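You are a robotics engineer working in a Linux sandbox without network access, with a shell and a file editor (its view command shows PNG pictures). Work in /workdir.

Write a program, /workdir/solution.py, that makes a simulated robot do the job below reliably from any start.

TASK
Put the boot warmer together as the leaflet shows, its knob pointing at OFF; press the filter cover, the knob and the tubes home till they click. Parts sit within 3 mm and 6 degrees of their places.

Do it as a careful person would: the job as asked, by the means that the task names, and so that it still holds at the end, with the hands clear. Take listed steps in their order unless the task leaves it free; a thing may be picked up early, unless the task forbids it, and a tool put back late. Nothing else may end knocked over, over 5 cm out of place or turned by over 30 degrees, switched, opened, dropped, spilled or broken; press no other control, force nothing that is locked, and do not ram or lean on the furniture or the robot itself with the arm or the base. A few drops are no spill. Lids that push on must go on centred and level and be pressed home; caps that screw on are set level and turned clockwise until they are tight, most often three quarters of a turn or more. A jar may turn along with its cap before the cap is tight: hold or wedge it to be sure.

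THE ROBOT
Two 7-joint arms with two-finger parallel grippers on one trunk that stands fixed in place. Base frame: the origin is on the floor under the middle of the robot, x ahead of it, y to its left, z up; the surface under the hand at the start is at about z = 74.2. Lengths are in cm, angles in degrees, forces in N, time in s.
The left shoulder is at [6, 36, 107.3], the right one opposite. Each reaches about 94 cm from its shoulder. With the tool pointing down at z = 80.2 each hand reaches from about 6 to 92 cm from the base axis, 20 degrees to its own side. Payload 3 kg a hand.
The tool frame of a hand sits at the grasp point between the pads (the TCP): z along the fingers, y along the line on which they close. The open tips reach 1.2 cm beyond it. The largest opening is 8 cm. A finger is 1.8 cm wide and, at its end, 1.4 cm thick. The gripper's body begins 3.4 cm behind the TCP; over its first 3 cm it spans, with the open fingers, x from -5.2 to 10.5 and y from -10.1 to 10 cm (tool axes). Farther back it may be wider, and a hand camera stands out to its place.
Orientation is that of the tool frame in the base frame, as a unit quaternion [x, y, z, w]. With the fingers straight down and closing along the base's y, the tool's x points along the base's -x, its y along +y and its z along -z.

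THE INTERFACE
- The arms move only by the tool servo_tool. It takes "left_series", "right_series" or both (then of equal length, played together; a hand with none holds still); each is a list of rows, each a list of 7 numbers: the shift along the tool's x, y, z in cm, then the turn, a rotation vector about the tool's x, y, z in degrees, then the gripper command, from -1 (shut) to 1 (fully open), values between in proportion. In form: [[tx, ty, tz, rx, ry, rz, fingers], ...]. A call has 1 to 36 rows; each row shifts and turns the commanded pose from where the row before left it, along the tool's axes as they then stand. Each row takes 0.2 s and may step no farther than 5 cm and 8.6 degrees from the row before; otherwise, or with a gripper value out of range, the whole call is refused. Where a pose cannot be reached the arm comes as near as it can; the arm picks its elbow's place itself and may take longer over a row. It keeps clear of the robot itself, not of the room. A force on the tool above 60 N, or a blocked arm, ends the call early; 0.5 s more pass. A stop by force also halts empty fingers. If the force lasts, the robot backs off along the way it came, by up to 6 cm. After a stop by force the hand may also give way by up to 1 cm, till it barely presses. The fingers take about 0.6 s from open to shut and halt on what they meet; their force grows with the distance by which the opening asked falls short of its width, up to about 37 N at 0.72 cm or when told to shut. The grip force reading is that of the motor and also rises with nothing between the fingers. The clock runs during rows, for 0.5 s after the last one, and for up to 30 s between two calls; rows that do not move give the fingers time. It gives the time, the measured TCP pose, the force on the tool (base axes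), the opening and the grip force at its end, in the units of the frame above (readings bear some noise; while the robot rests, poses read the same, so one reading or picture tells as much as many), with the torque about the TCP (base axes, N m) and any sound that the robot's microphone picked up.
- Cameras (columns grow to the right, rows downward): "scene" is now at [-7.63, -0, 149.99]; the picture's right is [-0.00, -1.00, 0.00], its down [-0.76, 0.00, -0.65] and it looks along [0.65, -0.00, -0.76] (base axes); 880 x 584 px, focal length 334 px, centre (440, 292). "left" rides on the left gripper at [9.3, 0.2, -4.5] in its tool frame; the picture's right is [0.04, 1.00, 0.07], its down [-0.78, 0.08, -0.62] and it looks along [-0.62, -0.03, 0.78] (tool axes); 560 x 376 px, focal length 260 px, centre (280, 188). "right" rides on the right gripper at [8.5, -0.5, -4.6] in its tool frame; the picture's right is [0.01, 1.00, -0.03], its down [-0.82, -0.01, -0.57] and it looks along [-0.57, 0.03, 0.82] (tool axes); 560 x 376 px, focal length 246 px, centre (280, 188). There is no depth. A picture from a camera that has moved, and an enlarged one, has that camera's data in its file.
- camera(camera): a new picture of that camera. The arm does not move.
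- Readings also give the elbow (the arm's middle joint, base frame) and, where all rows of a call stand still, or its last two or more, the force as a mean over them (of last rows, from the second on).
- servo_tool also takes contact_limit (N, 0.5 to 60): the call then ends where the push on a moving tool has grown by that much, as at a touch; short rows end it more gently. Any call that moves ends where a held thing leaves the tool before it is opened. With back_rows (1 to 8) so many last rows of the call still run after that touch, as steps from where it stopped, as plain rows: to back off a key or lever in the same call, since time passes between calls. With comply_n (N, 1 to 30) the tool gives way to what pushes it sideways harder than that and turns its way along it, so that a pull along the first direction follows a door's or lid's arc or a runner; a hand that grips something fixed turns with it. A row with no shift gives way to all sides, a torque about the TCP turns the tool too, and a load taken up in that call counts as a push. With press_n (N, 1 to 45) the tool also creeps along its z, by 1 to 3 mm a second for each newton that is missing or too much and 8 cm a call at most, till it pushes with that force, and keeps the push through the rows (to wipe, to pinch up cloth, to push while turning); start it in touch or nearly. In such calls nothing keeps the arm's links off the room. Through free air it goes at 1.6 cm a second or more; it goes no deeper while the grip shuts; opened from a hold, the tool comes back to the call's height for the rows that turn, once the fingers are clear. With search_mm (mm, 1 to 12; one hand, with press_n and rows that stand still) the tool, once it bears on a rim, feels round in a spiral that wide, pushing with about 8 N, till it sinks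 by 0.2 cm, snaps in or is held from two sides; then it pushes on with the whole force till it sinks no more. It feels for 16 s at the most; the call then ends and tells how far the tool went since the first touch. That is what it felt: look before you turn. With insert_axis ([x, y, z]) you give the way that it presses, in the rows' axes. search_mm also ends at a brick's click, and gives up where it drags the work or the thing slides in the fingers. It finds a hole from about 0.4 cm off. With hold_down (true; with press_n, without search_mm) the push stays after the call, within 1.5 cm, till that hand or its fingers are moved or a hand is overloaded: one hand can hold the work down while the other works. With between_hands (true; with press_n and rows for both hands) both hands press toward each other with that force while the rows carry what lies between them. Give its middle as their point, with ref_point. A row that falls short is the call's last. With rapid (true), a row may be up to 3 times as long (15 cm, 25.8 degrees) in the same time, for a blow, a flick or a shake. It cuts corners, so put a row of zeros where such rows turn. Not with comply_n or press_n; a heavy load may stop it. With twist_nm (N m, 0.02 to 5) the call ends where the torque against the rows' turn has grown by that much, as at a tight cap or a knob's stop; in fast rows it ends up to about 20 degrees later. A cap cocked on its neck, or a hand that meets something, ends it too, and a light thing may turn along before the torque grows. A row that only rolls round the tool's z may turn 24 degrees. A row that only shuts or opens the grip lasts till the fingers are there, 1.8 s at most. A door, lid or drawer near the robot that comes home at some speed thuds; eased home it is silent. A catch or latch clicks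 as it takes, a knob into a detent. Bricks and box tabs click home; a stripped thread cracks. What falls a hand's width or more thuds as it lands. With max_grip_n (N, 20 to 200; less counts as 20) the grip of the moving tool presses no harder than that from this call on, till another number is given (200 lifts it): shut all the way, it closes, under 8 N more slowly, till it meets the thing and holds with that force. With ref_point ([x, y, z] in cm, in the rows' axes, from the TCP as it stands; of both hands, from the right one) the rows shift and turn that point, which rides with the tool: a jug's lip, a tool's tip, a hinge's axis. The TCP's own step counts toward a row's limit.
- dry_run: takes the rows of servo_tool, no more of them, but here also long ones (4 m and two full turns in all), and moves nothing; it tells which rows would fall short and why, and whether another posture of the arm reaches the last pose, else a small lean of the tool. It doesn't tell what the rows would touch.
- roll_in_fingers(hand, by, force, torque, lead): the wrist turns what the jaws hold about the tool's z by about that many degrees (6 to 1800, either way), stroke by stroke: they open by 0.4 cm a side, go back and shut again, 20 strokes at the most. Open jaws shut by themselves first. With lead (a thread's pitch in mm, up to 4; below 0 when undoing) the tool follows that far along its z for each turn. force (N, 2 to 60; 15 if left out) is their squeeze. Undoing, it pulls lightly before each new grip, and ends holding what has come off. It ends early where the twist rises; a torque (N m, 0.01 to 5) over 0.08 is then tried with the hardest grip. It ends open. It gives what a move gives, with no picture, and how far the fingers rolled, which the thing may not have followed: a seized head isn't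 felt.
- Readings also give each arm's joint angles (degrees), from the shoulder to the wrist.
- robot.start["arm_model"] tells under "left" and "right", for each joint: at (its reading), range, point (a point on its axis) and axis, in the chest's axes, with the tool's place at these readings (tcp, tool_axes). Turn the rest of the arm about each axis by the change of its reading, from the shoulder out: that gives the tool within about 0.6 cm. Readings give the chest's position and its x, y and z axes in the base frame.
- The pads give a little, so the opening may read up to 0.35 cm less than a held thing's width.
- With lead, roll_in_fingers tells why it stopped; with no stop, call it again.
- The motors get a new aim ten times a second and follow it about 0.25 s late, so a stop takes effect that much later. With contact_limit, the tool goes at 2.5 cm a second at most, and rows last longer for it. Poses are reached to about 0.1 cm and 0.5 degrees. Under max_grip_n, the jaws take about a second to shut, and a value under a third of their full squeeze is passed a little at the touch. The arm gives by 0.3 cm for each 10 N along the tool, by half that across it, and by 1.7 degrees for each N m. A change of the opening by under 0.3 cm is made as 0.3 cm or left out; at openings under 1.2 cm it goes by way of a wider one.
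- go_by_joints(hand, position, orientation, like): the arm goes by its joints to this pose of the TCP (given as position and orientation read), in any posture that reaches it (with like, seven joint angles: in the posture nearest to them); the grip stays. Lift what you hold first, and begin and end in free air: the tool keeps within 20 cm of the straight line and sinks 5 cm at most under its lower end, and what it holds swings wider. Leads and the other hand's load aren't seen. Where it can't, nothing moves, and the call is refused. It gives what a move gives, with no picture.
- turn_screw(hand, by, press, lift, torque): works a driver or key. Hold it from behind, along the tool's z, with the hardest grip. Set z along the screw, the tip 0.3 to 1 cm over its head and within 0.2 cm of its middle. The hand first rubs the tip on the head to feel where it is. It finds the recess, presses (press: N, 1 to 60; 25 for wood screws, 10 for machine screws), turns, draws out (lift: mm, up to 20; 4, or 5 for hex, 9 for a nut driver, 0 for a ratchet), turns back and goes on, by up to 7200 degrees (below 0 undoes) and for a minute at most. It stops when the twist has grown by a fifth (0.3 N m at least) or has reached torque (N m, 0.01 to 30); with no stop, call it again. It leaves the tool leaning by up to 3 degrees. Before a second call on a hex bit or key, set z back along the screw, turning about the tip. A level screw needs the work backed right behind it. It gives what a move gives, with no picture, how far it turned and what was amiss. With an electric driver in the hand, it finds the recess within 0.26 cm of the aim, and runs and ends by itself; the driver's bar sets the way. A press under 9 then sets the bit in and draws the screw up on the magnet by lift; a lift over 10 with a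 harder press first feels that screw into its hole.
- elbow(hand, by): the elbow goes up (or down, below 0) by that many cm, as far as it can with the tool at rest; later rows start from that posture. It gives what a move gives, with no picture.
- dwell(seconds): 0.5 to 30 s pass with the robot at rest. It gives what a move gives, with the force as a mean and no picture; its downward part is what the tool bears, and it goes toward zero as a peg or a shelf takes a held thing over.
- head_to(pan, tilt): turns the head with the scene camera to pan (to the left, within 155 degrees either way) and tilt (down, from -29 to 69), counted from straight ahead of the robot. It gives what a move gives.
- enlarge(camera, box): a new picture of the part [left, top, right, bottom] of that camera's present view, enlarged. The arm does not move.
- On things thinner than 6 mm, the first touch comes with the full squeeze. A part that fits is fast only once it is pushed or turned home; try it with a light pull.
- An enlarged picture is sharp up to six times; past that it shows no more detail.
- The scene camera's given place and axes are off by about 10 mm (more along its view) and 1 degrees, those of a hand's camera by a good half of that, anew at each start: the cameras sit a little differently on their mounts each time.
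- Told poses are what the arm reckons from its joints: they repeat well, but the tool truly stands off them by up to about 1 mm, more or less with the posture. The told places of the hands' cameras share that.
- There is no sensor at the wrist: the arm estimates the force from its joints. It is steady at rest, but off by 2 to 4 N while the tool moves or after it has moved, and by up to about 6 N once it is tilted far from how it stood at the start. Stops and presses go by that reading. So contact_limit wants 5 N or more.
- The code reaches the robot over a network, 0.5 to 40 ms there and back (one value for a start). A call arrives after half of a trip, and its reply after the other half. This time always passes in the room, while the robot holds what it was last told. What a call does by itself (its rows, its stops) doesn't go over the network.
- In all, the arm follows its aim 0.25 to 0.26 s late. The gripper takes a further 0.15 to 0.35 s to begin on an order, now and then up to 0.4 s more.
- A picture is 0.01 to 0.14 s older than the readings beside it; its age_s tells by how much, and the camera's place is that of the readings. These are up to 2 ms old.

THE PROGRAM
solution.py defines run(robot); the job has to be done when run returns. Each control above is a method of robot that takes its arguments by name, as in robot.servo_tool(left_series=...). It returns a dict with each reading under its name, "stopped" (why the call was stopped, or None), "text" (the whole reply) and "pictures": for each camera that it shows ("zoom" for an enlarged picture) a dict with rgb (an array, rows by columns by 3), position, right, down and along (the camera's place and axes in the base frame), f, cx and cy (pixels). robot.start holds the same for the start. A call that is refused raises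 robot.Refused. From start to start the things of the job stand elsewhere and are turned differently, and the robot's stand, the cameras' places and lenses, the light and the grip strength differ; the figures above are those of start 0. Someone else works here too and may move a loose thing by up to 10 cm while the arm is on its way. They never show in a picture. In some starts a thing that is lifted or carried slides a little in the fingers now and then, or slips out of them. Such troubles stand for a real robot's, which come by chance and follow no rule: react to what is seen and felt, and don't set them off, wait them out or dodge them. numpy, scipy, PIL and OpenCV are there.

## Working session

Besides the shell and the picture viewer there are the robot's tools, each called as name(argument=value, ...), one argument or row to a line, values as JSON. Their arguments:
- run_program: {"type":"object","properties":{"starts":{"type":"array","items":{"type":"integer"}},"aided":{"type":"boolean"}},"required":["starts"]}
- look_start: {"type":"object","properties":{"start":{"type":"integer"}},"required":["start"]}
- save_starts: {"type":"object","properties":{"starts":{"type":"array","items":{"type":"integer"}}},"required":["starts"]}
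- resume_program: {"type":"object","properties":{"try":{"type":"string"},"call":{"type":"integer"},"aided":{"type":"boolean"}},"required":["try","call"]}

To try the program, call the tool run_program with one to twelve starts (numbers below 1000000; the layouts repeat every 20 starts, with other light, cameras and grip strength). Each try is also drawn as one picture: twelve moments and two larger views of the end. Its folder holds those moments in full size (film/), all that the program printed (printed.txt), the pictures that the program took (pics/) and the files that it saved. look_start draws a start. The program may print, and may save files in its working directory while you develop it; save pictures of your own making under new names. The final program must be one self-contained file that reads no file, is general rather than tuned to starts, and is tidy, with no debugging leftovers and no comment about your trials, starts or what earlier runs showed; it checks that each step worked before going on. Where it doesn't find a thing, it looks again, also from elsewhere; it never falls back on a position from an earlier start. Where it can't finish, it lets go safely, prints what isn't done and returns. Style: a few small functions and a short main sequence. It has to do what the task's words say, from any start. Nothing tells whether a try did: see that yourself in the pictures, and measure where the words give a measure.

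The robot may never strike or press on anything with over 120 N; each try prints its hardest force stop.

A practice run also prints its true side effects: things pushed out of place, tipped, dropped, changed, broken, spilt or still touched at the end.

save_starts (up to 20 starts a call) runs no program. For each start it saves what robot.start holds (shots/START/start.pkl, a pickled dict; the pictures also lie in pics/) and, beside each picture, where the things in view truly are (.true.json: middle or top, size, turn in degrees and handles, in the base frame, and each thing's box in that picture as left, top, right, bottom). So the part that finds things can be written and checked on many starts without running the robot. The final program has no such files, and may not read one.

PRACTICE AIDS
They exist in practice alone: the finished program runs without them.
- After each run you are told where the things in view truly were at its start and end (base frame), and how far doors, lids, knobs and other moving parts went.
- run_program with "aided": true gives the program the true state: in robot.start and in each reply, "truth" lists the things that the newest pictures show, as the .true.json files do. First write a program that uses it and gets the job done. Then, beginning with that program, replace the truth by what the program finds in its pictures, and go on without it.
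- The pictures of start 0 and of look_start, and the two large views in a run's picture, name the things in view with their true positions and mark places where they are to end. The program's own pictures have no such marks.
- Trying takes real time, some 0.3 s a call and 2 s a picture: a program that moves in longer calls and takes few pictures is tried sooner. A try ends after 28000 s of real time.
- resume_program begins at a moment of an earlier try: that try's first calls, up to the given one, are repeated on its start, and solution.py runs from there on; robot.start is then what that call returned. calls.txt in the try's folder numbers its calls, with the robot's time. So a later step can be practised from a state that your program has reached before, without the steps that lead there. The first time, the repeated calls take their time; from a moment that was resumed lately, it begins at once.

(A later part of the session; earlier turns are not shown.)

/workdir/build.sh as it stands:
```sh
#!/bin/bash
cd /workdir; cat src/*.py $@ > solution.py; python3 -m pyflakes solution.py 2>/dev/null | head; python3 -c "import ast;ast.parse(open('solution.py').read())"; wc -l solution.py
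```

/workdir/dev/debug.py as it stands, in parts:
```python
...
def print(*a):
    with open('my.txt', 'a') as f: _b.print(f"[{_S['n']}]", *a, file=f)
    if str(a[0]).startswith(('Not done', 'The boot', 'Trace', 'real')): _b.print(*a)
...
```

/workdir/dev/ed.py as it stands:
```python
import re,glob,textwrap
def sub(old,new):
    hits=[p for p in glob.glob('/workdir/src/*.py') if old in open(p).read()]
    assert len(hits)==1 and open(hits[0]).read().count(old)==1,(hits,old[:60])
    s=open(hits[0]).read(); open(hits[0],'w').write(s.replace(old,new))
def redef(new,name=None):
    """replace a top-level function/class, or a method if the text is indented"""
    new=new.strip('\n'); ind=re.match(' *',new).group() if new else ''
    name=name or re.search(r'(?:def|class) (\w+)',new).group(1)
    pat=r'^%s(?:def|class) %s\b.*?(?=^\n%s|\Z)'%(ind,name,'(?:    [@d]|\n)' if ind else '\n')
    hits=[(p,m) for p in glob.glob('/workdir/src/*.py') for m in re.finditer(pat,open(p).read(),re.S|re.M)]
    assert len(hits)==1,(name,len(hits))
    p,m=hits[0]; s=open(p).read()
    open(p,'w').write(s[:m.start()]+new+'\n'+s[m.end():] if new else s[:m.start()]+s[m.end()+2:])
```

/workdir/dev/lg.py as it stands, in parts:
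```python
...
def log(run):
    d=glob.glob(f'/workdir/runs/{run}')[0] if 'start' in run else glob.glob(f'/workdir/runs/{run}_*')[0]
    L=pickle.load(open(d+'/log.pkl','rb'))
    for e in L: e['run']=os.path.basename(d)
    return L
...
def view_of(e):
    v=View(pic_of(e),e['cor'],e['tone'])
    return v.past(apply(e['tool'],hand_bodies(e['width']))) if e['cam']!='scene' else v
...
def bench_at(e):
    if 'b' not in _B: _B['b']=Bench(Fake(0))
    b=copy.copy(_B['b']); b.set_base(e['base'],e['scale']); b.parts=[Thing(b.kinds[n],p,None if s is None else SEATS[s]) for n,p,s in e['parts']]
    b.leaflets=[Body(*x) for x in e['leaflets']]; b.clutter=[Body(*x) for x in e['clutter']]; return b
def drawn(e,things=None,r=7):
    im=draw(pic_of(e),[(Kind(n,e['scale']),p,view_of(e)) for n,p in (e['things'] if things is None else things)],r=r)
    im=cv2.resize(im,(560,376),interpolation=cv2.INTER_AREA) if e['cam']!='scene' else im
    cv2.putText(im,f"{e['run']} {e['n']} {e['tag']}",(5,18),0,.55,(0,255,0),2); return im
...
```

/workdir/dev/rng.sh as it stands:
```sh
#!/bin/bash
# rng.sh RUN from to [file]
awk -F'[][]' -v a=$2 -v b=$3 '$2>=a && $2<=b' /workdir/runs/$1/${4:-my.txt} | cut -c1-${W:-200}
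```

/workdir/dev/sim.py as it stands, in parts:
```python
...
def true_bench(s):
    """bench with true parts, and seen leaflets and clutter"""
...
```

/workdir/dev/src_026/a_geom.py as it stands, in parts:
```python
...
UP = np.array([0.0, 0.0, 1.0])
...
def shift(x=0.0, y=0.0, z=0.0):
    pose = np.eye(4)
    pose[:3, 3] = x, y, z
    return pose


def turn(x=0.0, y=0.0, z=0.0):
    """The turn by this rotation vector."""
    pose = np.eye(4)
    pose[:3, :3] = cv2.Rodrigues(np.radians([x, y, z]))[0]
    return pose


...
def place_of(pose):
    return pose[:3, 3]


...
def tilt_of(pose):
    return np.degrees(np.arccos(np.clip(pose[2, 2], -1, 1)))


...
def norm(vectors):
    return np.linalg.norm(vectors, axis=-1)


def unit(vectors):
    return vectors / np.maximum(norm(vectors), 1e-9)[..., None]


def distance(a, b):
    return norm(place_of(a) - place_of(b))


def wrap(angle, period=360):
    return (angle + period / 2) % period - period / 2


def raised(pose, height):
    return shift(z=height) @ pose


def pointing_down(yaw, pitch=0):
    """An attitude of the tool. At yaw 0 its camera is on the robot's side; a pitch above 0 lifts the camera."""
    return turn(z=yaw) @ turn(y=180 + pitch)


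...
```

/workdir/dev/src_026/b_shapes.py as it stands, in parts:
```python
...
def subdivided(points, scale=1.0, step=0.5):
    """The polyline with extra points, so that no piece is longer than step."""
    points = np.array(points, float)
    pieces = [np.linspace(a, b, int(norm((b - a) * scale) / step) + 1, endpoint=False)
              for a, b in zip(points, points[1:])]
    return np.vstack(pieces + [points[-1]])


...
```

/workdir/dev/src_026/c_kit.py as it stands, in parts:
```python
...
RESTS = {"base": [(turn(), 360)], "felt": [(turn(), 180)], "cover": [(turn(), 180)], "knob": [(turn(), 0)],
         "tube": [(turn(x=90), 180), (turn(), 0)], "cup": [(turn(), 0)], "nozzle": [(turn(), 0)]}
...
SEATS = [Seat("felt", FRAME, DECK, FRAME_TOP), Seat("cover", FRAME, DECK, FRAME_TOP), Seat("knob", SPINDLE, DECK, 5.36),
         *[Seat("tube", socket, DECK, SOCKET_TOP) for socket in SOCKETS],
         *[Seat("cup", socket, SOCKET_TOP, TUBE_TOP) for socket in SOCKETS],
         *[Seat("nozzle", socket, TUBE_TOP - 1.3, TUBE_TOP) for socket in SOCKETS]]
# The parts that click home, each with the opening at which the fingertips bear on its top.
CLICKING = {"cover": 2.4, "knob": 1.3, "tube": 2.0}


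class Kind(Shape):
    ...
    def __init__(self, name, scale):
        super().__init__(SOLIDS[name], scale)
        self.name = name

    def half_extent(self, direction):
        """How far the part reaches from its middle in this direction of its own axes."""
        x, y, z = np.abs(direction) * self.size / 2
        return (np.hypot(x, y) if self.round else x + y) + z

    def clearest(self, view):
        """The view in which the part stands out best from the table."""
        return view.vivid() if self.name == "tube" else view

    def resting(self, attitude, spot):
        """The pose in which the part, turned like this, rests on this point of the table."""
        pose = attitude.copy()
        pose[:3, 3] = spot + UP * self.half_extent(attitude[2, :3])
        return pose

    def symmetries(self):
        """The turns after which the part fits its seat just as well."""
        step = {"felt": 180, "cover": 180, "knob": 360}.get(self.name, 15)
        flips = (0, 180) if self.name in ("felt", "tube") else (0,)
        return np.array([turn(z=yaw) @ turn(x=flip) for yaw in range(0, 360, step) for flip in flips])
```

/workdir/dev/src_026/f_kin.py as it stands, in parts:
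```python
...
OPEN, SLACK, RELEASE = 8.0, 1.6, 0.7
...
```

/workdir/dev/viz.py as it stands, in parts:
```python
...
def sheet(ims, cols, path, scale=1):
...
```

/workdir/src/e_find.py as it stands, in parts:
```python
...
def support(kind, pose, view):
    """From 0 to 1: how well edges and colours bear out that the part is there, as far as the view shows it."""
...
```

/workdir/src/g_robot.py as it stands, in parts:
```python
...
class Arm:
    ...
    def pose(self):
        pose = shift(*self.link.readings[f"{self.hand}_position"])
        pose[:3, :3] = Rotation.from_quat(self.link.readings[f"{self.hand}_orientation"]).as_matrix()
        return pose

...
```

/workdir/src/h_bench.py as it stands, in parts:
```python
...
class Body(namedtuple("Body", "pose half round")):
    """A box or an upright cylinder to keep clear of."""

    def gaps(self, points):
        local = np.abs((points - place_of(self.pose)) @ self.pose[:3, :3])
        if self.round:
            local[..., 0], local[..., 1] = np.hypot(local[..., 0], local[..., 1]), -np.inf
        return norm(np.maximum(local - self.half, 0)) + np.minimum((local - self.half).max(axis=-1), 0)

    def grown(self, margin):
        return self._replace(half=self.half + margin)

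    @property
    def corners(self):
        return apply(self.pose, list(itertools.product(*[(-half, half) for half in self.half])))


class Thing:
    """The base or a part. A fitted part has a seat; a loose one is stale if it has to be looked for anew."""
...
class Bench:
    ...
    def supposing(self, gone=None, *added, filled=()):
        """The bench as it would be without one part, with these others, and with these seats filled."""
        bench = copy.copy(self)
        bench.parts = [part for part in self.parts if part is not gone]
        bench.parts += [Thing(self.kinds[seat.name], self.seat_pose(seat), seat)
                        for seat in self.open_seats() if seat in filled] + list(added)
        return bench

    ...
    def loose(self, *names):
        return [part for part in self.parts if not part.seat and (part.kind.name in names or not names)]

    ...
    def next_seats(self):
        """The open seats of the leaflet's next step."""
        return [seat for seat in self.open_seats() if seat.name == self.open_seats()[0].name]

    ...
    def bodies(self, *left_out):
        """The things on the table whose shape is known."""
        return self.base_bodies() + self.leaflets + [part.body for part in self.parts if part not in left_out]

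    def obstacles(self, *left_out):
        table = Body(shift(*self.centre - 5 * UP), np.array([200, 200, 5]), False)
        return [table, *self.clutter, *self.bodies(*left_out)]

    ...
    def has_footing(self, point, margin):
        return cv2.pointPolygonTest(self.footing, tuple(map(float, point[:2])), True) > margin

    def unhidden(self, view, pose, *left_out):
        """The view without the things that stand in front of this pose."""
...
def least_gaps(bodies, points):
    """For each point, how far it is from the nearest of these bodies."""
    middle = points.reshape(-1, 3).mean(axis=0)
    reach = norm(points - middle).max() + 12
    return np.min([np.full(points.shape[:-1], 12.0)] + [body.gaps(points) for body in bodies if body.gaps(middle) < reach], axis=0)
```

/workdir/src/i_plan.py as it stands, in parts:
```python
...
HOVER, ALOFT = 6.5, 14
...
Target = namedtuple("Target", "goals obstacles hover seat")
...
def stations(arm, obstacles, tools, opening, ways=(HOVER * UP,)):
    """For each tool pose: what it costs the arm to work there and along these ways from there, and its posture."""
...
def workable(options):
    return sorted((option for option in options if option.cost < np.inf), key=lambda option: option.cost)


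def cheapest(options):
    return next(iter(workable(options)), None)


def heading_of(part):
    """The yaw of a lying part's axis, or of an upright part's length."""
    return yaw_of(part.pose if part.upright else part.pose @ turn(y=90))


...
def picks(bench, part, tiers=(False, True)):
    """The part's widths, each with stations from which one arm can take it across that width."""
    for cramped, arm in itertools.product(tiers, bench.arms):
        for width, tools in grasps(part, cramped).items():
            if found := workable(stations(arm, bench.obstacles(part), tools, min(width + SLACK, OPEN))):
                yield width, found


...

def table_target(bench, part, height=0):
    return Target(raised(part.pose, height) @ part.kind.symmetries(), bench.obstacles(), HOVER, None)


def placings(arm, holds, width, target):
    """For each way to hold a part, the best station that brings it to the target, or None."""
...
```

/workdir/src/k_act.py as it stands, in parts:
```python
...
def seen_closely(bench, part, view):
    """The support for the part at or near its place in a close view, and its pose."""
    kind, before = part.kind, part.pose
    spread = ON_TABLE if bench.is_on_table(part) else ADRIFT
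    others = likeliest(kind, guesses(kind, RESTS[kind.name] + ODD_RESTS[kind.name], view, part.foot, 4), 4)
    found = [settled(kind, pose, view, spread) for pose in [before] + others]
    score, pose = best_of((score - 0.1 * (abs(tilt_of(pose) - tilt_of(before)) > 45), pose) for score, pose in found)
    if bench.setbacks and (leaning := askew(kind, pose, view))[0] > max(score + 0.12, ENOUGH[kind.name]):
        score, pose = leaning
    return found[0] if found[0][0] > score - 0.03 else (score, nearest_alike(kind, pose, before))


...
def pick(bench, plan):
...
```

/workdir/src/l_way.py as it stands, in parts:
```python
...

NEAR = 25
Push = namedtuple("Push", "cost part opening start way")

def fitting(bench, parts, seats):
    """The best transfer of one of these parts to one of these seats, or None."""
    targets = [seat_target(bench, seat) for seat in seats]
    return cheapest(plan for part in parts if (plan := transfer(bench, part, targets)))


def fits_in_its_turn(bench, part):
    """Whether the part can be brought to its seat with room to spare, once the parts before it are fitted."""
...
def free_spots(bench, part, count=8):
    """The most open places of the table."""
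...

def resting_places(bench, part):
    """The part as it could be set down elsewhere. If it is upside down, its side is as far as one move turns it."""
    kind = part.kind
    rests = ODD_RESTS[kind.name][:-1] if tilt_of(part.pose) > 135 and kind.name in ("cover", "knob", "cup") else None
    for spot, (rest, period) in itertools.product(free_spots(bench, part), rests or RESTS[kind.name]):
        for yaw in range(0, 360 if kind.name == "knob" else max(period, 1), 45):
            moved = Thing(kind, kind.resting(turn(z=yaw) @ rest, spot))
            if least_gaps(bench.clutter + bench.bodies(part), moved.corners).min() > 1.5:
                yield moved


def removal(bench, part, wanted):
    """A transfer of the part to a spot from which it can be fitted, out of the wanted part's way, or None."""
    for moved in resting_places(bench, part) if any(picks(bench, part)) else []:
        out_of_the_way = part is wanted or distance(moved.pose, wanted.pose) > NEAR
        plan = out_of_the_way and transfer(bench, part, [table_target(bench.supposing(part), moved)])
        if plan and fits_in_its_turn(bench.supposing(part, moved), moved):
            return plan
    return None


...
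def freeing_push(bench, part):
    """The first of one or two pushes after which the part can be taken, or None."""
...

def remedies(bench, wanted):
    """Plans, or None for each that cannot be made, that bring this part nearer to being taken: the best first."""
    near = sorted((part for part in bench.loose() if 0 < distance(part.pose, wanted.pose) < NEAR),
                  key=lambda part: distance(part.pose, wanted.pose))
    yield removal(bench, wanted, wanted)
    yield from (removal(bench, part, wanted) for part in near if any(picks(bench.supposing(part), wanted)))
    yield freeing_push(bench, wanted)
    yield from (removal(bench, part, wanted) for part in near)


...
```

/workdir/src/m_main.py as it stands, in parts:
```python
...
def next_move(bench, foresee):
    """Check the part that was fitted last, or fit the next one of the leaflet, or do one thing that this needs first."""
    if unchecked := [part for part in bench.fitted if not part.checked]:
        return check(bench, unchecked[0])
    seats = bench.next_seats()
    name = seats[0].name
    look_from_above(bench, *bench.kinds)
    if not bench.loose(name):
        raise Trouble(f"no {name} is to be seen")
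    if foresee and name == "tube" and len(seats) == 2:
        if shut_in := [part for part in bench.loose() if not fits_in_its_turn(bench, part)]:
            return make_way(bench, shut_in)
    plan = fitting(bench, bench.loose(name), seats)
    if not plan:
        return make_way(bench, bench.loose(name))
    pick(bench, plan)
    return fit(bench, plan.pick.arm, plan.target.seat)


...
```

```bash
cd /workdir/dev && python3 - <<'EOF'
from ed import *
redef('''
def resting_places(bench, part):
    """The part as it could be set down elsewhere. If it is upside down, one move can only tip it onto its side."""
    kind = part.kind
    rests = [(turn(y=100), 360)] if part.upside_down else RESTS[kind.name]
    for spot, (rest, period) in itertools.product(free_spots(bench, part), rests):
        for yaw in range(0, 360 if kind.name == "knob" else max(period, 1), 45):
            moved = Thing(kind, kind.resting(turn(z=yaw) @ rest, spot))
            if least_gaps(bench.clutter + bench.bodies(part), moved.corners).min() > 1.5:
                yield moved
''')
sub('''if plan and fits_in_its_turn(bench.supposing(part, moved), moved):''','''if plan and (part.upside_down or fits_in_its_turn(bench.supposing(part, moved), moved)):''')
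sub('''    @property
    def buckles(self):''','''    @property
    def upside_down(self):
        return self.pose[2, 2] < -0.7 and self.kind.name not in REVERSIBLE

    @property
    def buckles(self):''')
sub('''if self.name in ("felt", "tube") else (0,)''','''if self.name in REVERSIBLE else (0,)''')
sub('''CLICKING = {"cover": 2.4, "knob": 1.3, "tube": 2.0}
''','''CLICKING = {"cover": 2.4, "knob": 1.3, "tube": 2.0}
REVERSIBLE = ("felt", "tube")
''')
sub('''    def symmetries(self):
        """The turns after which the part fits its seat just as well."""
        step = {"felt": 180, "cover": 180, "knob": 360}.get(self.name, 15)''','''    def symmetries(self, in_seat=True):
        """The turns after which the part fits its seat, or rests on the table, just as well."""
        step = 360 if self.name == "knob" and in_seat else 15 if self.round else 180''')
sub('''    return Target(raised(part.pose, height) @ part.kind.symmetries(), bench.obstacles(), HOVER, None)''',
'''    return Target(raised(part.pose, height) @ part.kind.symmetries(part.upright), bench.obstacles(), HOVER, None)''')
sub('''def symmetries(self, in_seat=True):
        """The turns after which the part fits its seat, or rests on the table, just as well."""
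        step = 360 if self.name == "knob" and in_seat else''','''def symmetries(self, pointer_counts=True):
        """The turns after which the part sits just as well."""
        step = 360 if self.name == "knob" and pointer_counts else''')
EOF
cd .. && ./build.sh; cd dev; cat > t16.py <<'EOF'
from sim import *
import time
for s in (1,5,9):
    b=true_bench(s)
    for name in ('cover','knob','cup'):
        bb=b.supposing(filled=SEATS[:[x.name for x in SEATS].index(name)]); bb.parts=[p for p in bb.parts if p.seat or p.kind.name in (name,'nozzle')]
        p=bb.loose(name)[0]; q=Thing(p.kind,p.pose@turn(x=180)); bb=bb.supposing(p,q); t=time.time()
        pl=removal(bb,q,q); out=[]
        for rest in [turn(y=90)]+[turn(x=90)]*(name=='cover'):
          for yaw in (0,90,180,270):
            r=Thing(p.kind,p.kind.resting(turn(z=yaw)@rest,p.foot)); b2=bb.supposing(q,r)
            out.append('F' if fitting(b2,[r],b2.next_seats()) else 'R' if removal(b2,r,r) else '-')
        print(s,name,pl and (round(pl.cost,1),round(180-tilt_of(pl.pick.tool))),out,'%.0fs'%(time.time()-t),flush=True)
EOF
timeout 570 python3 t16.py
```

```text
1942 solution.py
1 cover (np.float64(14.2), 45) ['-', '-', '-', '-', '-', '-', '-', '-'] 119s
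1 knob (np.float64(10.6), 30) ['-', '-', '-', '-'] 123s
1 cup (np.float64(10.1), 45) ['F', 'F', 'F', 'F'] 4s
5 cover (np.float64(11.0), 30) ['-', '-', '-', '-', '-', '-', '-', '-'] 168s
5 knob (np.float64(13.0), 30) ['-', '-', '-', '-'] 110s
5 cup (np.float64(9.5), 30) ['F', 'F', 'F', 'F'] 5s
```

```bash
cd /workdir/dev && python3 - <<'EOF'
from ed import *
redef('''
def resting_places(bench, part):
    """The part as it could be set down elsewhere. One that is overturned is leant so that it tips onto the next face."""
    kind = part.kind
    tipping = [(turn(*axis * (100 if part.upright else 25)), 360) for axis in np.eye(3)[:2 - kind.round]]
    rests = tipping if part.overturned else RESTS[kind.name]
    for spot, (rest, period) in itertools.product(free_spots(bench, part), rests):
        for yaw in range(0, 360 if kind.name == "knob" else max(period, 1), 45):
            moved = Thing(kind, kind.resting(turn(z=yaw) @ rest, spot))
            if least_gaps(bench.clutter + bench.bodies(part), moved.corners).min() > 1.5:
                yield moved
''')
sub('''(part.upside_down or fits''','''(part.overturned or fits''')
sub('''    def upside_down(self):
        return self.pose[2, 2] < -0.7 and self.kind.name not in REVERSIBLE
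''','''    def overturned(self):
        """Whether it is a flat part with a top, and lies on its side or its head."""
        return self.kind.name in ("cover", "knob", "cup") and tilt_of(self.pose) > 45
''')
sub('''if self.name in REVERSIBLE else (0,)''','''if self.name in ("felt", "tube") else (0,)''')
sub('''REVERSIBLE = ("felt", "tube")
''','')
redef('''
def table_target(bench, part, height=0):
    goals = raised(part.pose, height) @ part.kind.symmetries(pointer_counts=tilt_of(part.pose) < 10)
    return Target(goals, bench.obstacles(), HOVER, None)
''')
EOF
cd .. && ./build.sh; cd dev; timeout 570 python3 t16.py
```

```text
1944 solution.py
1 cover (np.float64(7.8), 30) ['R', 'R', 'R', 'R', 'R', '-', '-', '-'] 175s
1 knob (np.float64(10.6), 30) ['R', 'R', 'R', 'R'] 11s
1 cup (np.float64(8.4), 45) ['F', 'F', 'F', 'F'] 5s
5 cover (np.float64(7.5), 30) ['R', 'R', 'R', 'R', 'R', 'R', 'R', 'R'] 27s
5 knob (np.float64(13.0), 30) ['-', '-', '-', 'R'] 127s
5 cup (np.float64(7.8), 30) ['F', 'F', 'F', 'F'] 6s
```

```bash
cd /workdir/dev && python3 - <<'EOF'
from ed import *
sub('(100 if part.upright else 25)','(100 if part.upright else 38)')
redef('''
def pushes(bench, part, slant=0):
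    """The ways to push a part along or across its length, or at this slant to that, with the fingertips."""
    heading, others = heading_of(part) + slant, bench.clutter + bench.bodies(part)
    along, across, _ = axes = turn(z=heading)[:3, :3].T
    half_length, half_width, half_height = (part.kind.half_extent(axis @ part.pose[:3, :3]) for axis in axes)
    opening, corners = float(np.clip(half_length - 1.5, 1.3, OPEN)), part.corners[::5]
    room = min(0.3, least_gaps(others, corners).min() - 0.1)
    sides = (along, half_length + opening / 2 + 2.8, [0]), (across, half_width + 1.4, [-opening / 2, 0, opening / 2])
    for sign, (axis, reach, offsets) in itertools.product((1, -1), sides):
        behind = place_of(part.pose) - sign * axis * reach
        tools = [shift(*behind + offset * along + level * UP) @ pointing_down(heading + yaw, pitch)
                 for offset, level, yaw, pitch
                 in itertools.product(offsets, (0.8, half_height + 0.2), (90, 270), range(-24, 25, 6))]
        starts = [workable(stations(arm, bench.obstacles(), tools, opening)) for arm in bench.arms]
        for way in sign * axis * np.array([[3], [4.5], [7], [11], [16], [21]]):
            swept = corners + subdivided([0 * way, way], step=2)[1:, None]
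            if least_gaps(others, swept).min() < room or not bench.has_footing(place_of(part.pose) + way, 0.3):
                break
            starts = [workable(stations(found[0].arm, bench.obstacles(part), [start.tool for start in found], opening,
                                        (way, way + HOVER * UP))) for found in starts if found]
            if start := cheapest(itertools.chain(*starts)):
                yield Push(start.cost + norm(way) / 3, part, opening, start, way)
''')
redef('''
def jostle(bench, part):
    """A push into the open, so that the part comes to lie otherwise: flat, if it stands on edge. Or None."""
    def merit(plan):
        room = least_gaps(bench.clutter + bench.bodies(part), part.corners[::5] + plan.way).min()
        return min(room, 5) + 20 * abs(unit(plan.way) @ part.pose[:3, 2])

    plans = [plan for slant in (0, 30, 60) for plan in pushes(bench, part, slant)] if part.kind.flat else []
    return cheapest(plan._replace(cost=plan.cost - merit(plan)) for plan in plans)


def remedies(bench, wanted):
    """Plans, or None for each that cannot be made, that bring this part nearer to being taken: the best first."""
    near = sorted((part for part in bench.loose() if 0 < distance(part.pose, wanted.pose) < NEAR),
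                  key=lambda part: distance(part.pose, wanted.pose))
    if bench.setbacks >= PATIENCE or (wanted.kind.name == "felt" and not wanted.upright):
        yield jostle(bench, wanted)
    yield removal(bench, wanted, wanted)
    yield from (removal(bench, part, wanted) for part in near if any(picks(bench.supposing(part), wanted)))
    yield freeing_push(bench, wanted)
    yield from (removal(bench, part, wanted) for part in near)
''','remedies')
sub('NEAR = 25\n','NEAR, PATIENCE = 25, 4\n')
sub('''    plan = fitting(bench, bench.loose(name), seats)
    if not plan:''','''    plan = fitting(bench, bench.loose(name), seats)
    if not plan or bench.setbacks == PATIENCE + 1:''')
sub('''        self.name = name

    def half''','''        self.name, self.flat = name, self.size[2] < self.size[1]

    def half''')
sub('''self.kind.name in ("cover", "knob", "cup") and tilt_of''','''self.kind.flat and self.kind.name != "felt" and tilt_of''')
EOF
cd .. && ./build.sh; cd dev; python3 - <<'EOF'
from lg import *
N={'felt filter': 'felt', 'filter cover': 'cover', 'timer knob': 'knob', 'air tube': 'tube', 'drip cup': 'cup', 'nozzle': 'nozzle'}
n=0
for d in sorted(glob.glob('/workdir/runs/036_*')):
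    for e in log(os.path.basename(d)):
        if e['tag']!='close' or (e['run'].endswith('112') and e['n']>130): continue
        name,p=e['things'][0]; b=bench_at(e); b.setbacks=1; kind=b.kinds[name]; part=min(b.loose(name),key=lambda t:distance(t.pose,p),default=Thing(kind,p)); part.pose=e['before']
        v=b.unhidden(kind.clearest(view_of(e)),part.pose,part); s,q=seen_closely(b,part,v); n+=1
        if abs(wrap(tilt_of(q),90))>3: print(e['run'],e['n'],name,'%.2f'%s,'tilt %.0f'%tilt_of(q),'flat %.2f'%support(kind,p,v))
print(n)
EOF
```

```text
1959 solution.py
036_start112 107 felt 0.82 tilt 20 flat 0.60
036_start112 124 felt 0.82 tilt 33 flat 0.59
136
```

```bash
cd /workdir/dev && python3 - <<'EOF'
from ed import *
sub('''    if bench.setbacks and (leaning := askew''','''    if (leaning := askew''')
EOF
cd .. && ./build.sh dev/debug.py dev/drop.py
```

```text
2103 solution.py
```

run_program(
  starts=[80,81,85,87,90,122],
  aided=true,
)

```text
start 80: the program ran to its end; ended at 663 s after 225 calls; force stops 0; side effects: none; picture: runs/041_start80/film.png
truly, at the start (base frame, cm): boot warmer base middle [64.1, 10.3, 77.6], turned 4.0 degrees; felt filter middle [54.7, 22.7, 75.0], turned 134.0 degrees; drip cup middle [67.7, -8.0, 75.0], turned 165.0 degrees; nozzle middle [58.5, 32.0, 77.5], turned 91.0 degrees; drip cup middle [69.8, -17.0, 75.0], turned 147.0 degrees; nozzle middle [48.4, 5.9, 77.5], turned -45.0 degrees; filter cover middle [56.8, -4.7, 75.3], turned 80.0 degrees; timer knob middle [75.7, 34.0, 75.0], turned -122.0 degrees; air tube middle [62.6, 39.2, 75.9], turned 100.0 degrees; air tube middle [57.6, -16.7, 75.9], turned -33.0 degrees; worn sole brush middle [60.2, 46.4, 76.3], turned -80.0 degrees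; leaflet middle [94.3, 6.8, 87.0], turned -85.0 degrees
truly, at the end (base frame, cm): boot warmer base middle [64.1, 10.3, 77.6], turned 4.0 degrees; felt filter middle [60.2, 6.4, 79.8], turned -176.0 degrees; drip cup middle [67.7, -8.0, 75.0], turned 165.0 degrees; nozzle middle [58.5, 32.0, 77.5], turned 91.0 degrees; drip cup middle [69.8, -17.0, 75.0], turned 147.0 degrees; nozzle middle [48.4, 5.9, 77.5], turned -45.0 degrees; filter cover middle [60.2, 6.4, 80.1], turned 4.0 degrees; timer knob middle [72.1, 28.5, 75.5], turned 176.0 degrees; air tube middle [62.6, 39.2, 75.9], turned 100.0 degrees; air tube middle [57.6, -16.7, 75.9], turned -33.0 degrees; thumb nut middle [52.3, 66.9, 77.6], turned -89.0 degrees
truly, parts that move: light switch rocker turns from -7 (shut) to 7 (open) degrees: 7 at the start, 7 to 7 on the way, 7 at the end
Not done: a knob is not fitted; a tube is not fitted; a tube is not fitted; a cup is not fitted; a cup is not fitted; a nozzle is not fitted; a nozzle is not fitted.
real 538 s, cpu 113

start 81: the program ran to its end; ended at 1160 s after 408 calls; force stops 0; side effects: none; picture: runs/041_start81/film.png
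truly, at the start (base frame, cm): boot warmer base middle [56.8, -14.4, 77.2], turned -7.0 degrees; felt filter middle [46.9, -28.8, 74.5], turned 38.0 degrees; drip cup middle [38.2, -9.3, 74.4], turned 163.0 degrees; nozzle middle [67.1, 4.5, 77.1], turned 177.0 degrees; drip cup middle [51.5, 18.0, 74.4], turned -166.0 degrees; nozzle middle [30.8, -32.6, 77.1], turned -36.0 degrees; filter cover middle [57.9, -28.3, 74.7], turned -148.0 degrees; timer knob middle [32.1, -11.8, 74.5], turned 118.0 degrees; air tube middle [47.5, 6.4, 75.4], turned -24.0 degrees; air tube middle [39.8, -38.0, 75.4], turned 84.0 degrees; worn sole brush middle [54.7, 27.4, 75.7], turned -106.0 degrees; leaflet middle [80.9, -16.2, 87.6], turned -94.0 degrees; thumb nut middle [63.4, 41.2, 77.0], turned -112.0 degrees; boot scraper middle [54.6, 44.7, 78.3], turned -112.0 degrees
truly, at the end (base frame, cm): boot warmer base middle [56.6, -14.5, 77.2], turned -7.0 degrees; felt filter middle [51.8, -17.6, 79.5], turned 173.0 degrees; drip cup middle [38.2, -9.3, 74.4], turned 163.0 degrees; nozzle middle [67.1, 4.5, 77.1], turned 177.0 degrees; drip cup middle [51.5, 18.0, 74.4], turned -166.0 degrees; nozzle middle [30.8, -32.6, 77.1], turned -36.0 degrees; filter cover middle [51.8, -17.7, 79.8], turned -7.0 degrees; timer knob middle [61.0, -19.0, 79.5], turned -7.0 degrees; air tube middle [63.0, -11.8, 86.0], turned -66.0 degrees; air tube middle [64.4, -29.5, 77.8], turned 127.0 degrees; thumb nut middle [45.7, 48.2, 77.0], turned -112.0 degrees; boot scraper middle [54.6, 44.7, 78.3], turned -112.0 degrees; new sole brush middle [54.6, 44.7, 76.4], turned -112.0 degrees
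Not done: a tube is not fitted; a cup is not fitted; a cup is not fitted; a nozzle is not fitted; a nozzle is not fitted.
real 956 s, cpu 232

start 85: the program ran to its end; ended at 2906 s after 662 calls; force stops 0; side effects: warmer cup was dropped, not set down; picture: runs/041_start85/film.png
truly, at the start (base frame, cm): boot warmer base middle [58.4, 2.9, 78.2], turned 8.0 degrees; felt filter middle [45.7, 21.9, 75.5], turned 98.0 degrees; drip cup middle [66.2, -12.5, 75.5], turned -156.0 degrees; nozzle middle [69.0, 26.0, 78.1], turned 9.0 degrees; drip cup middle [71.4, -28.4, 75.5], turned 76.0 degrees; nozzle middle [42.6, -13.3, 78.1], turned 85.0 degrees; filter cover middle [56.6, -14.7, 75.7], turned -2.0 degrees; timer knob middle [54.2, 22.2, 75.5], turned -58.0 degrees; air tube middle [72.8, -11.8, 76.4], turned -73.0 degrees; air tube middle [56.7, -27.4, 76.4], turned -30.0 degrees; leaflet middle [91.9, -0.4, 89.0], turned -91.0 degrees; worn sole brush middle [55.3, 34.7, 76.8], turned -94.0 degrees
truly, at the end (base frame, cm): boot warmer base middle [58.3, 2.1, 78.2], turned 10.0 degrees; drip cup middle [56.1, -1.0, 82.7], turned -148.0 degrees; nozzle middle [69.0, 26.0, 78.1], turned 9.0 degrees; drip cup middle [51.8, 4.4, 82.5], turned 100.0 degrees; nozzle middle [42.6, -13.3, 78.1], turned 85.0 degrees; filter cover middle [54.7, -2.3, 80.7], turned 10.0 degrees; timer knob middle [63.7, -0.9, 80.5], turned 9.0 degrees; air tube middle [51.9, 4.4, 86.8], turned 176.0 degrees; air tube middle [63.6, 6.5, 86.8], turned -95.0 degrees; thumb nut middle [44.8, 54.7, 78.2], turned -88.0 degrees; boot scraper middle [54.9, 55.0, 79.6], turned -88.0 degrees; new sole brush middle [54.9, 55.0, 77.6], turned -88.0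 degrees
Not done: a cup is not fitted; a nozzle is not fitted; a nozzle is not fitted.
real 2437 s, cpu 960

start 87: the program ran to its end; ended at 901 s after 294 calls; force stops 0; side effects: none; picture: runs/041_start87/film.png
truly, at the start (base frame, cm): boot warmer base middle [67.6, 0.8, 77.8], turned -132.0 degrees; felt filter middle [46.0, 10.5, 75.1], turned 57.0 degrees; drip cup middle [48.0, -6.3, 75.0], turned 148.0 degrees; nozzle middle [54.3, 7.9, 77.7], turned -36.0 degrees; drip cup middle [67.1, -21.5, 75.0], turned -24.0 degrees; nozzle middle [60.7, -23.1, 77.7], turned 7.0 degrees; filter cover middle [65.6, 28.9, 75.3], turned 140.0 degrees; timer knob middle [76.2, -18.6, 75.1], turned -98.0 degrees; air tube middle [53.3, 28.4, 75.9], turned -92.0 degrees; air tube middle [49.7, -20.9, 75.9], turned 142.0 degrees; worn sole brush middle [66.0, 40.8, 76.3], turned -107.0 degrees; leaflet middle [95.5, 1.8, 86.9], turned -95.0 degrees
truly, at the end (base frame, cm): boot warmer base middle [67.4, 1.0, 77.8], turned -131.0 degrees; felt filter middle [67.4, 6.7, 80.1], turned 48.0 degrees; drip cup middle [61.4, 17.2, 75.0], turned -180.0 degrees; nozzle middle [47.5, 9.0, 77.7], turned -35.0 degrees; drip cup middle [77.4, 23.0, 75.0], turned 124.0 degrees; nozzle middle [65.3, 27.1, 77.7], turned 131.0 degrees; filter cover middle [67.5, 6.7, 80.3], turned 49.0 degrees; timer knob middle [69.4, -10.5, 75.1], turned -110.0 degrees; air tube middle [53.3, 28.4, 75.9], turned -92.0 degrees; air tube middle [85.4, 31.2, 76.0], turned 90.0 degrees; thumb nut middle [52.4, 62.8, 77.7], turned -102.0 degrees; boot scraper middle [61.9, 60.7, 79.0], turned -102.0 degrees
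truly, parts that move: light switch rocker turns from -7 (shut) to 7 (open) degrees: 7 at the start, 7 to 7 on the way, 7 at the end
Not done: a knob is not fitted; a tube is not fitted; a tube is not fitted; a cup is not fitted; a cup is not fitted; a nozzle is not fitted; a nozzle is not fitted.
real 722 s, cpu 147

start 90: the program ran to its end; ended at 648 s after 148 calls; force stops 0; side effects: none; picture: runs/041_start90/film.png
truly, at the start (base frame, cm): boot warmer base middle [58.7, 2.0, 78.9], turned -81.0 degrees; felt filter middle [43.7, 14.3, 75.9], turned -158.0 degrees; drip cup middle [62.9, -24.3, 75.8], turned -117.0 degrees; nozzle middle [65.1, 21.7, 78.8], turned 94.0 degrees; drip cup middle [38.1, -23.0, 75.8], turned 81.0 degrees; nozzle middle [41.9, 4.7, 78.8], turned 89.0 degrees; filter cover middle [53.7, 20.5, 76.2], turned -73.0 degrees; timer knob middle [49.2, -18.0, 75.9], turned -71.0 degrees; air tube middle [48.8, 31.5, 76.9], turned -83.0 degrees; air tube middle [62.5, -17.0, 82.9], turned 38.0 degrees; worn sole brush middle [60.0, 41.3, 77.0], turned -102.0 degrees; boot scraper middle [63.1, 58.3, 79.7], turned -93.0 degrees; thumb nut middle [53.5, 58.9, 78.3], turned -93.0 degrees; new sole brush middle [63.1, 58.3, 77.8], turned -93.0 degrees; thumb nut middle [72.7, 57.8, 78.3], turned -93.0 degrees
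truly, at the end (base frame, cm): boot warmer base middle [58.7, 2.0, 78.9], turned -81.0 degrees; felt filter middle [53.9, 6.0, 81.4], turned -80.0 degrees; drip cup middle [62.9, -24.3, 75.8], turned -117.0 degrees; nozzle middle [65.1, 21.7, 78.8], turned 94.0 degrees; drip cup middle [38.1, -23.0, 75.8], turned 81.0 degrees; nozzle middle [72.8, -21.6, 78.8], turned -82.0 degrees; filter cover middle [44.5, 10.7, 76.2], turned 17.0 degrees; timer knob middle [74.7, 27.9, 75.9], turned 7.0 degrees; air tube middle [48.8, 31.5, 76.9], turned -83.0 degrees; air tube middle [62.5, -17.0, 82.9], turned 38.0 degrees; thumb nut middle [53.5, 58.9, 78.3], turned -93.0 degrees; boot scraper middle [63.1, 58.3, 79.7], turned -93.0 degrees
Not done: a cover is not fitted; a knob is not fitted; a tube is not fitted; a tube is not fitted; a cup is not fitted; a cup is not fitted; a nozzle is not fitted; a nozzle is not fitted.
real 783 s, cpu 372

start 122: the program ran to its end; ended at 1589 s after 449 calls; force stops 0; side effects: warmer cup on the floor; warmer cup was dropped, not set down; picture: runs/041_start122/film.png
truly, at the start (base frame, cm): boot warmer base middle [62.0, -18.8, 78.1], turned -109.0 degrees; felt filter middle [54.0, 6.2, 75.3], turned -147.0 degrees; drip cup middle [56.2, -41.7, 75.3], turned 75.0 degrees; nozzle middle [65.3, 10.6, 78.0], turned -53.0 degrees; drip cup middle [74.6, -24.0, 75.3], turned -8.0 degrees; nozzle middle [45.4, -9.4, 78.0], turned 17.0 degrees; filter cover middle [43.3, -18.0, 75.6], turned -92.0 degrees; timer knob middle [73.0, -36.9, 75.3], turned 93.0 degrees; air tube middle [76.5, 3.6, 76.2], turned -8.0 degrees; air tube middle [45.5, -39.5, 76.2], turned 124.0 degrees; worn sole brush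 middle [63.7, 23.3, 76.6], turned -93.0 degrees
truly, at the end (base frame, cm): boot warmer base middle [62.0, -18.8, 78.1], turned -109.0 degrees; felt filter middle [59.9, -13.4, 80.4], turned -108.0 degrees; drip cup middle [42.6, -112.4, 1.3], turned 32.0 degrees; nozzle middle [65.3, 10.6, 78.0], turned -53.0 degrees; drip cup middle [67.2, -14.1, 82.6], turned 140.0 degrees; nozzle middle [45.4, -9.4, 78.0], turned 17.0 degrees; filter cover middle [59.9, -13.4, 80.7], turned -109.0 degrees; timer knob middle [56.7, -22.2, 80.5], turned -108.0 degrees; air tube middle [63.4, -25.7, 87.0], turned 176.0 degrees; air tube middle [67.3, -14.2, 87.0], turned 110.0 degrees; thumb nut middle [50.2, 44.4, 78.0], turned -95.0 degrees; boot scraper middle [60.3, 43.4, 79.4], turned -95.0 degrees
truly, parts that move: light switch rocker turns from -7 (shut) to 7 (open) degrees: 7 at the start, 7 to 7 on the way, 7 at the end
Not done: a cup is not fitted; a nozzle is not fitted; a nozzle is not fitted.
real 1551 s, cpu 662
```

```bash
cd /workdir && dev/sum.sh 041 | cut -c1-620
```

```text
== 041_start122
47:felR0 
 63 LANDED felt  [([-14.3, -10.0, 0.8], 0)] 63:felR7 ok 82:covR0 
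 94 LANDED cover  [([5.2, -17.7, 1.1], 0)] 94:covR0 ok 112:knoR0 <124 missing [knob]> 
 124 LANDED knob missing [([7.9, 10.3, 0.8], 0)] 126:knoR0 !128 the knob is not where it was seen. 133:knoR15 !135 the knob is not where it was seen. 140:knoR15 srch  ok 164:cupR0>away !166 the cup lies otherwise than it was seen. 169:cupR15>away 182:tubR30 <195 bad [cup err [-0.38  0.63  0.04]]> 
 195 LANDED tube  [([-25.9, 6.6, 1.7], 90), ([21.3, -2.8, 1.7], 90)] 195:tubR45  ok 226:tubL15 ok 258:cupR0 
 273 LANDED cup  [([24.0, 2.5, 0.8], 0)] ok 274:cupR0 <290 missing [cup]> 
 290 LANDED cup missing [([94.9, 11.9, -73.2], 0)] !303 no cup is to be seen. !335 no way was found to take the cup. <340 bad [cup err [-5.16 49.83 -2.68]]> 340:cupL45>away !342 the cup is not where it was seen. <349 missing [cup]> 351:cupL30 !356 the cup is not where it was seen. !394 no way was found to take the cup. <398 bad [cup err [-5.33 50.74 -3.97]]> !411 no way was found to take the cup. !427 no way was found to take the cup. !444 no way was found to take the cup. 448 Not done: a cup is not fitted; a nozzle is not fitted; a nozzle is not fitted. 449 VERDICT ['cup 12.24 0', 'nozzle 29.06 0', 'nozzle 30.48
== 041_start80
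<39 missing [felt]> 54:felL0 
 69 LANDED felt missing [([-4.3, -2.3, 6.0], 25)] 71:felL15 !73 the felt lies otherwise than it was seen. 76:PUSH felt [15.97  1.06  0.  ] 90:felL0 ok 108:covR0 (114 servo_tool r {} stopped in row 5 (right hand): the held thing left the tool []) 118:covR0 
 131 LANDED cover  [([-8.4, -14.2, 1.0], 0)] 131:covR0 ok 151:knoL0 
 166 LANDED knob  [([10.1, 13.4, 0.7], 180)] 166:knoL30>away !169 the knob lies otherwise than it was seen. 172:knoL30>away !175 the knob lies otherwise than it was seen. 178:knoL30>away !181 the knob lies otherwise than it was seen. 184:PUSH knob [2.99 0.29 0.  ] 193:knoL30>away !196 the knob lies otherwise than it was seen. 199:knoL30>away 213:knoL38>away !216 the knob lies otherwise than it was seen. 219:knoL30>away !221 the knob lies otherwise than it was seen. 224 Not done: a knob is not fitted; a tube is not fitted; a tube is not fitted; a cup is not fitted; a cup is not fitted; a  225 VERDICT ['knob 22.21 
== 041_start81
46:felL0 
 65 LANDED felt  [([-6.9, -10.7, 0.8], 0)] 65:felL7 !78 the felt does not sit well in the fingers. 83:felR15 (89 servo_tool r {} stopped in row 3 (right hand): the held thing left the tool []) !96 the felt does not sit well in the fingers. 99:felL7 !111 the felt does not sit well in the fingers. 115:felR15 !126 the felt does not sit well in the fingers. 129:felR22>away 144:felR0 ok 164:covR15 
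 176 LANDED cover  [([2.6, -13.3, 1.0], 0)] 176:covR7 ok 194:knoL0 
 208 LANDED knob  [([-24.9, -0.8, 0.8], 0)] 208:knoL0  ok 237:tubR45 <253 bad [tube err [-33.54  -7.75  -2.4 ]]> 
 253 LANDED tube  [([-11.6, 19.7, 1.7], 90), ([9.6, -13.9, 4.1], 69)] 253:tubR45 !255 the tube lies otherwise than it was seen. 262:tubR45 !264 the tube lies otherwise than it was seen. 271:tubR45 !273 the tube lies otherwise than it was seen. 280:tubR45 !282 the tube lies otherwise than it was seen. 289:tubR0>away 301:tubR45  ok 333:tubR45 !335 the tube lies otherwise than it was seen. 341:tubR45 !344 the tube lies otherwise than it was seen. 350:tubR30 !352 the tube lies otherwise than it was seen. 358:tubR30 !360 the tube lies otherwise than it was seen. !368 no way was found to take the tube. 370:tubR16>away 
== 041_start85
49:felR0 ok 68:covR0 
 80 LANDED cover  [([-4.0, -13.6, 1.1], 0)] 80:covR0 srch  ok 109:knoR0 
 124 LANDED knob  []  !125 the knob does not sit right. 126:knoR0 srch  ok 155:tubR45 <171 missing [tube]> 
 171 LANDED tube missing [([11.9, -16.2, 1.7], 90), ([4.7, 0.3, 8.5], 78)] 187:tubL0 (193 servo_tool l {} stopped in row 5 (left hand): the held thing left the tool []) <202 missing [tube] bad [cup err [0.91 0.25 0.02]]> 205:cupR8>away !207 the cup is not where it was seen. 211:tubL0>away 224:tubR45 ok 252:tubR15 
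 269 LANDED tube  [([4.2, -15.5, 1.7], 90)] 269:tubR45 ok 297:cupR0 <316 missing [cup]> 
 316 LANDED cup missing [([-2.7, -2.7, 8.0], 0), ([7.6, -32.3, 0.8], 0)] 332:cupR0 ok !367 no cup is to be seen. !388 no cup is to be seen. !428 no way was found to take the cup. !466 no way was found to take the cup. !503 no way was found to take the cup. !542 no way was found to take the cup. !579 no way was found to take the cup. !618 no way was found to take the cup. !655 no way was found to take the cup. 661 Not done: a cup is not fitted; a nozzle is not fitted; a nozzle is not fitted. 662 VERDICT ['felt unseen', 'cup 10.59 0', 'nozzle 26.82 0', 'nozzle 26.95 0'] clicks 4 662 real 2437 s, cpu 960
== 041_start87
<53 bad [knob err [-0.67 -0.17  0.14]]> 54:felL30 ok 75:covL0 <88 missing [cover] bad [knob err [-0.67 -0.17  0.14]]> 
 88 LANDED cover missing [([-5.9, -4.1, 6.9], 15)] 91:covL45>away !97 the cover lies otherwise than it was seen. 104:covL45>away !114 the fingers missed the cover. <118 missing [cover] bad [felt err [ 0.38 -0.29 -0.29], knob err [-0.67 -0.17  0.14]]> 121:covL0>away <136 bad [knob err [-0.67 -0.17  0.14]]> 136:covL0 srch !147 the cover does not go in. !149 the cover has to be taken anew. <156 bad [felt err [-0.68 -0.47 -0.29], knob err [-0.67 -0.17  0.14]]> 156:covL0 <173 bad [knob err [-0.67 -0.17  0.14]]> ok 174:knoR0 !177 the knob lies otherwise than it was seen. 181:knoR0 <195 missing [knob]> 
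 195 LANDED knob missing [([7.3, 9.1, 0.7], 0)] 198:cupL45>away <216 bad [knob err [-0.24  0.41  3.03]]> 216:nozL15>away 230:cupL0>away 243:tubL0>away 259:nozR0>away !281 no way was found to take the knob. 284:knoR15 !288 the knob is not where it was seen. <293 missing [knob]> 293 Not done: a knob is not fitted; a tube is not fitted; a tube is not fitted; a cup is not fitted; a cup is not fitted; a  294 VERDICT ['knob 14.02 21', 'tube 31.98 90', 'tube 37.99 90', 'cup 20.08 0', 'cup 24.51 0', 'nozzle 31.10 0', 'nozzle 29.7 294 real 722 s, cpu 147
== 041_start90
49:felR0 
 65 LANDED felt  [] ok 66:covL30 
 78 LANDED cover  [([-3.8, -11.9, 2.7], 90)] 78:nozR45>away 94:knoL0>away !113 no way was found to take the cover. !120 no way was found to take the cover. !125 no way was found to take the cover. !130 no way was found to take the cover. 133:PUSH cover [-3.67 10.37  0.  ] 143:covL15 !145 the cover lies otherwise than it was seen. 147 Not done: a cover is not fitted; a knob is not fitted; a tube is not fitted; a tube is not fitted; a cup is not fitted;  148 VERDICT ['cover 11.88 82', 'knob 37.63 88', 'tube 26.71 0', 'tube 14.27 0', 'cup 34.36 0', 'cup 21.90 0', 'nozzle 23.81  148 real 783 s, cpu 372
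```

```bash
cd /workdir; dev/rng.sh 041_start81 253 284 | cut -c1-170 | grep -v "go_by\|sighted"| head -20; dev/rng.sh 041_start81 360 408 | cut -c1-170 | grep -v "go_by\|sighted"| head -30;  dev/rng.sh 041_start81 65 160 | grep "hold\|close" | cut -c1-150; cd dev;  python3 - <<'EOF'
from lg import *
L=log('041_start81')
E=[e for e in L if e['tag']=='hold' and 65<e['n']<145]+[e for e in L if e['n'] in(255,264) or (e['tag']=='above' and 255<e['n']<262)]
sheet([cv2.resize(drawn(e),None,fx=.6,fy=.6,interpolation=cv2.INTER_AREA) for e in E[:8]],4,'/tmp/v.png')
EOF
```

```text
[253] look_round missing [] bad ['tube err [-33.54  -7.75  -2.4 ] tilt 90.0/69'] clutter 10
[253] LANDED tube  [([-11.6, 19.7, 1.7], 90), ([9.6, -13.9, 4.1], 69)]
[253] PICK tube right cost 7.8 lean 45 [ 30.96 -37.25  75.4 ] to seat
[255]  close s0.56 moved [ 3.22 -0.86  0.  ] err [-30.33  -8.6   -2.4 ] tilt 90.0/69
[255] Setback: the tube lies otherwise than it was seen.
[262] look_round missing [] bad ['tube err [-33.56  -7.74  -2.4 ] tilt 90.0/69'] clutter 8
[262] PICK tube right cost 8.1 lean 45 [ 30.94 -37.24  75.4 ] to seat
[264]  close s0.58 moved [ 3.2  -0.86  0.  ] err [-30.36  -8.6   -2.4 ] tilt 90.0/69
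[264] Setback: the tube lies otherwise than it was seen.
[271] look_round missing [] bad ['tube err [-33.56  -7.75  -2.4 ] tilt 90.0/69'] clutter 8
[271] PICK tube right cost 9.4 lean 45 [ 30.94 -37.25  75.4 ] to seat
[273]  close s0.57 moved [ 3.16 -0.79  0.  ] err [-30.4   -8.54  -2.4 ] tilt 90.0/69
[273] Setback: the tube lies otherwise than it was seen.
[280] look_round missing [] bad ['tube err [-33.57  -7.75  -2.4 ] tilt 90.0/69'] clutter 7
[280] PICK tube right cost 10.4 lean 45 [ 30.93 -37.25  75.4 ] to seat
[282]  close s0.56 moved [ 3.21 -0.85  0.  ] err [-30.35  -8.6   -2.4 ] tilt 90.0/69
[282] Setback: the tube lies otherwise than it was seen.
[360]  close s0.56 moved [ 2.38 -0.78  0.  ] err [-31.19  -8.53  -2.4 ] tilt 90.0/69
[360] Setback: the tube lies otherwise than it was seen.
[366] look_round missing [] bad ['tube err [ 2.53 -0.68 -2.4 ] tilt 90.0/69'] clutter 7
[368] above []
[368] above []
[368] Setback: no way was found to take the tube.
[370] PICK tube right cost 8.0 lean 16 [ 64.57 -29.42  77.77] AWAY
[372]  close s0.76 moved [-0.1  -0.08  0.  ] err [-0.03  0.   -0.03] tilt 69.4/69
[377] Setback: the fingers missed the tube.
[383] look_round missing [] bad ['tube err [ 2.55 -0.59 -2.4 ] tilt 90.0/69'] clutter 9
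[385] above []
[385] above []
[385] Setback: no way was found to take the tube.
[391] look_round missing [] bad ['tube err [-33.44  -7.75  -2.4 ] tilt 90.0/69'] clutter 9
[391] PICK tube right cost 13.0 lean 45 [ 30.96 -37.25  75.4 ] to seat
[393]  close s0.58 moved [ 3.19 -0.71  0.  ] err [-30.26  -8.46  -2.4 ] tilt 90.0/69
[393] Setback: the tube lies otherwise than it was seen.
[399] look_round missing [] bad ['tube err [-33.44  -7.76  -2.4 ] tilt 90.0/69'] clutter 7
[399] PICK tube right cost 15.1 lean 33 [ 30.96 -37.26  75.4 ] to seat
[401]  close s0.57 moved [ 2.32 -1.01  0.06] err [-31.12  -8.78  -2.34] tilt 113.7/69
[401] Setback: the tube lies otherwise than it was seen.
[407] look_round missing [] bad ['tube err [ 2.57 -0.53 -2.4 ] tilt 90.0/69'] clutter 9
[407] Not done: a tube is not fitted; a cup is not fitted; a cup is not fitted; a nozzle is not fitted; a nozzle is not fitted.
[408] VERDICT ['tube 12.05 0', 'cup 14.76 0', 'cup 25.95 0', 'nozzle 28.41 0', 'nozzle 24.73 0'] clicks 3
[408] real 956 s, cpu 232
[69]  close s0.72 moved [0.12 0.11 0.  ] err [-0.01  0.07  0.03] tilt 0.0/0 yaw -0.2
[75]  hold s0.00 w 3.35 slid [0. 0. 0.] [0. 0. 0.] err [-0.13  0.07  0.19] tilt 0.0/0 yaw -0.2
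[85]  close s0.69 moved [0.06 0.15 0.  ] err [-0.05  0.12  0.03] tilt 0.0/0 yaw -0.1
[93]  hold s0.27 w 3.35 slid [0. 0. 0.] [0. 0. 0.] err [ 0.01  0.27 -0.19] tilt 0.1/2 yaw 1.0
[102]  close s0.75 moved [0.04 0.07 0.  ] err [-0.07  0.03  0.03] tilt 0.0/0 yaw 0.1
[108]  hold s0.00 w 3.37 slid [0. 0. 0.] [0. 0. 0.] err [-0.09  0.09  0.15] tilt 0.1/0 yaw 0.3
[117]  close s0.78 moved [0.06 0.15 0.  ] err [-0.02  0.1   0.03] tilt 0.0/0 yaw 0.2
[123]  hold s0.32 w 3.37 slid [0. 0. 0.] [0. 0. 0.] err [-0.05  0.16 -0.11] tilt 0.1/1 yaw -0.1
[131]  close s0.89 moved [0.07 0.14 0.  ] err [0.05 0.02 0.03] tilt 0.0/0 yaw 0.1
[137]  hold s0.53 w 3.38 slid [-0.03 -0.   -0.01] [-3.1  -0.08  0.59] err [0.   0.02 0.18] tilt 2.6/1 yaw -1.3
[146]  close s0.92 moved [-0.11 -0.11  0.  ] err [-0.12  0.04  0.04] tilt 0.3/0 yaw 0.3
[154]  hold s0.68 w 3.35 slid [-0.01  0.01  0.  ] [ 0.35 -0.09 -0.11] err [-0.06 -0.05  0.12] tilt 0.3/0 yaw 0.6
[157]  hold s0.79 w 3.35 slid [-0.01  0.    0.  ] [-0.26 -0.11  0.  ] err [-0.1   0.13  0.23] tilt 0.4/0 yaw -0.0
```

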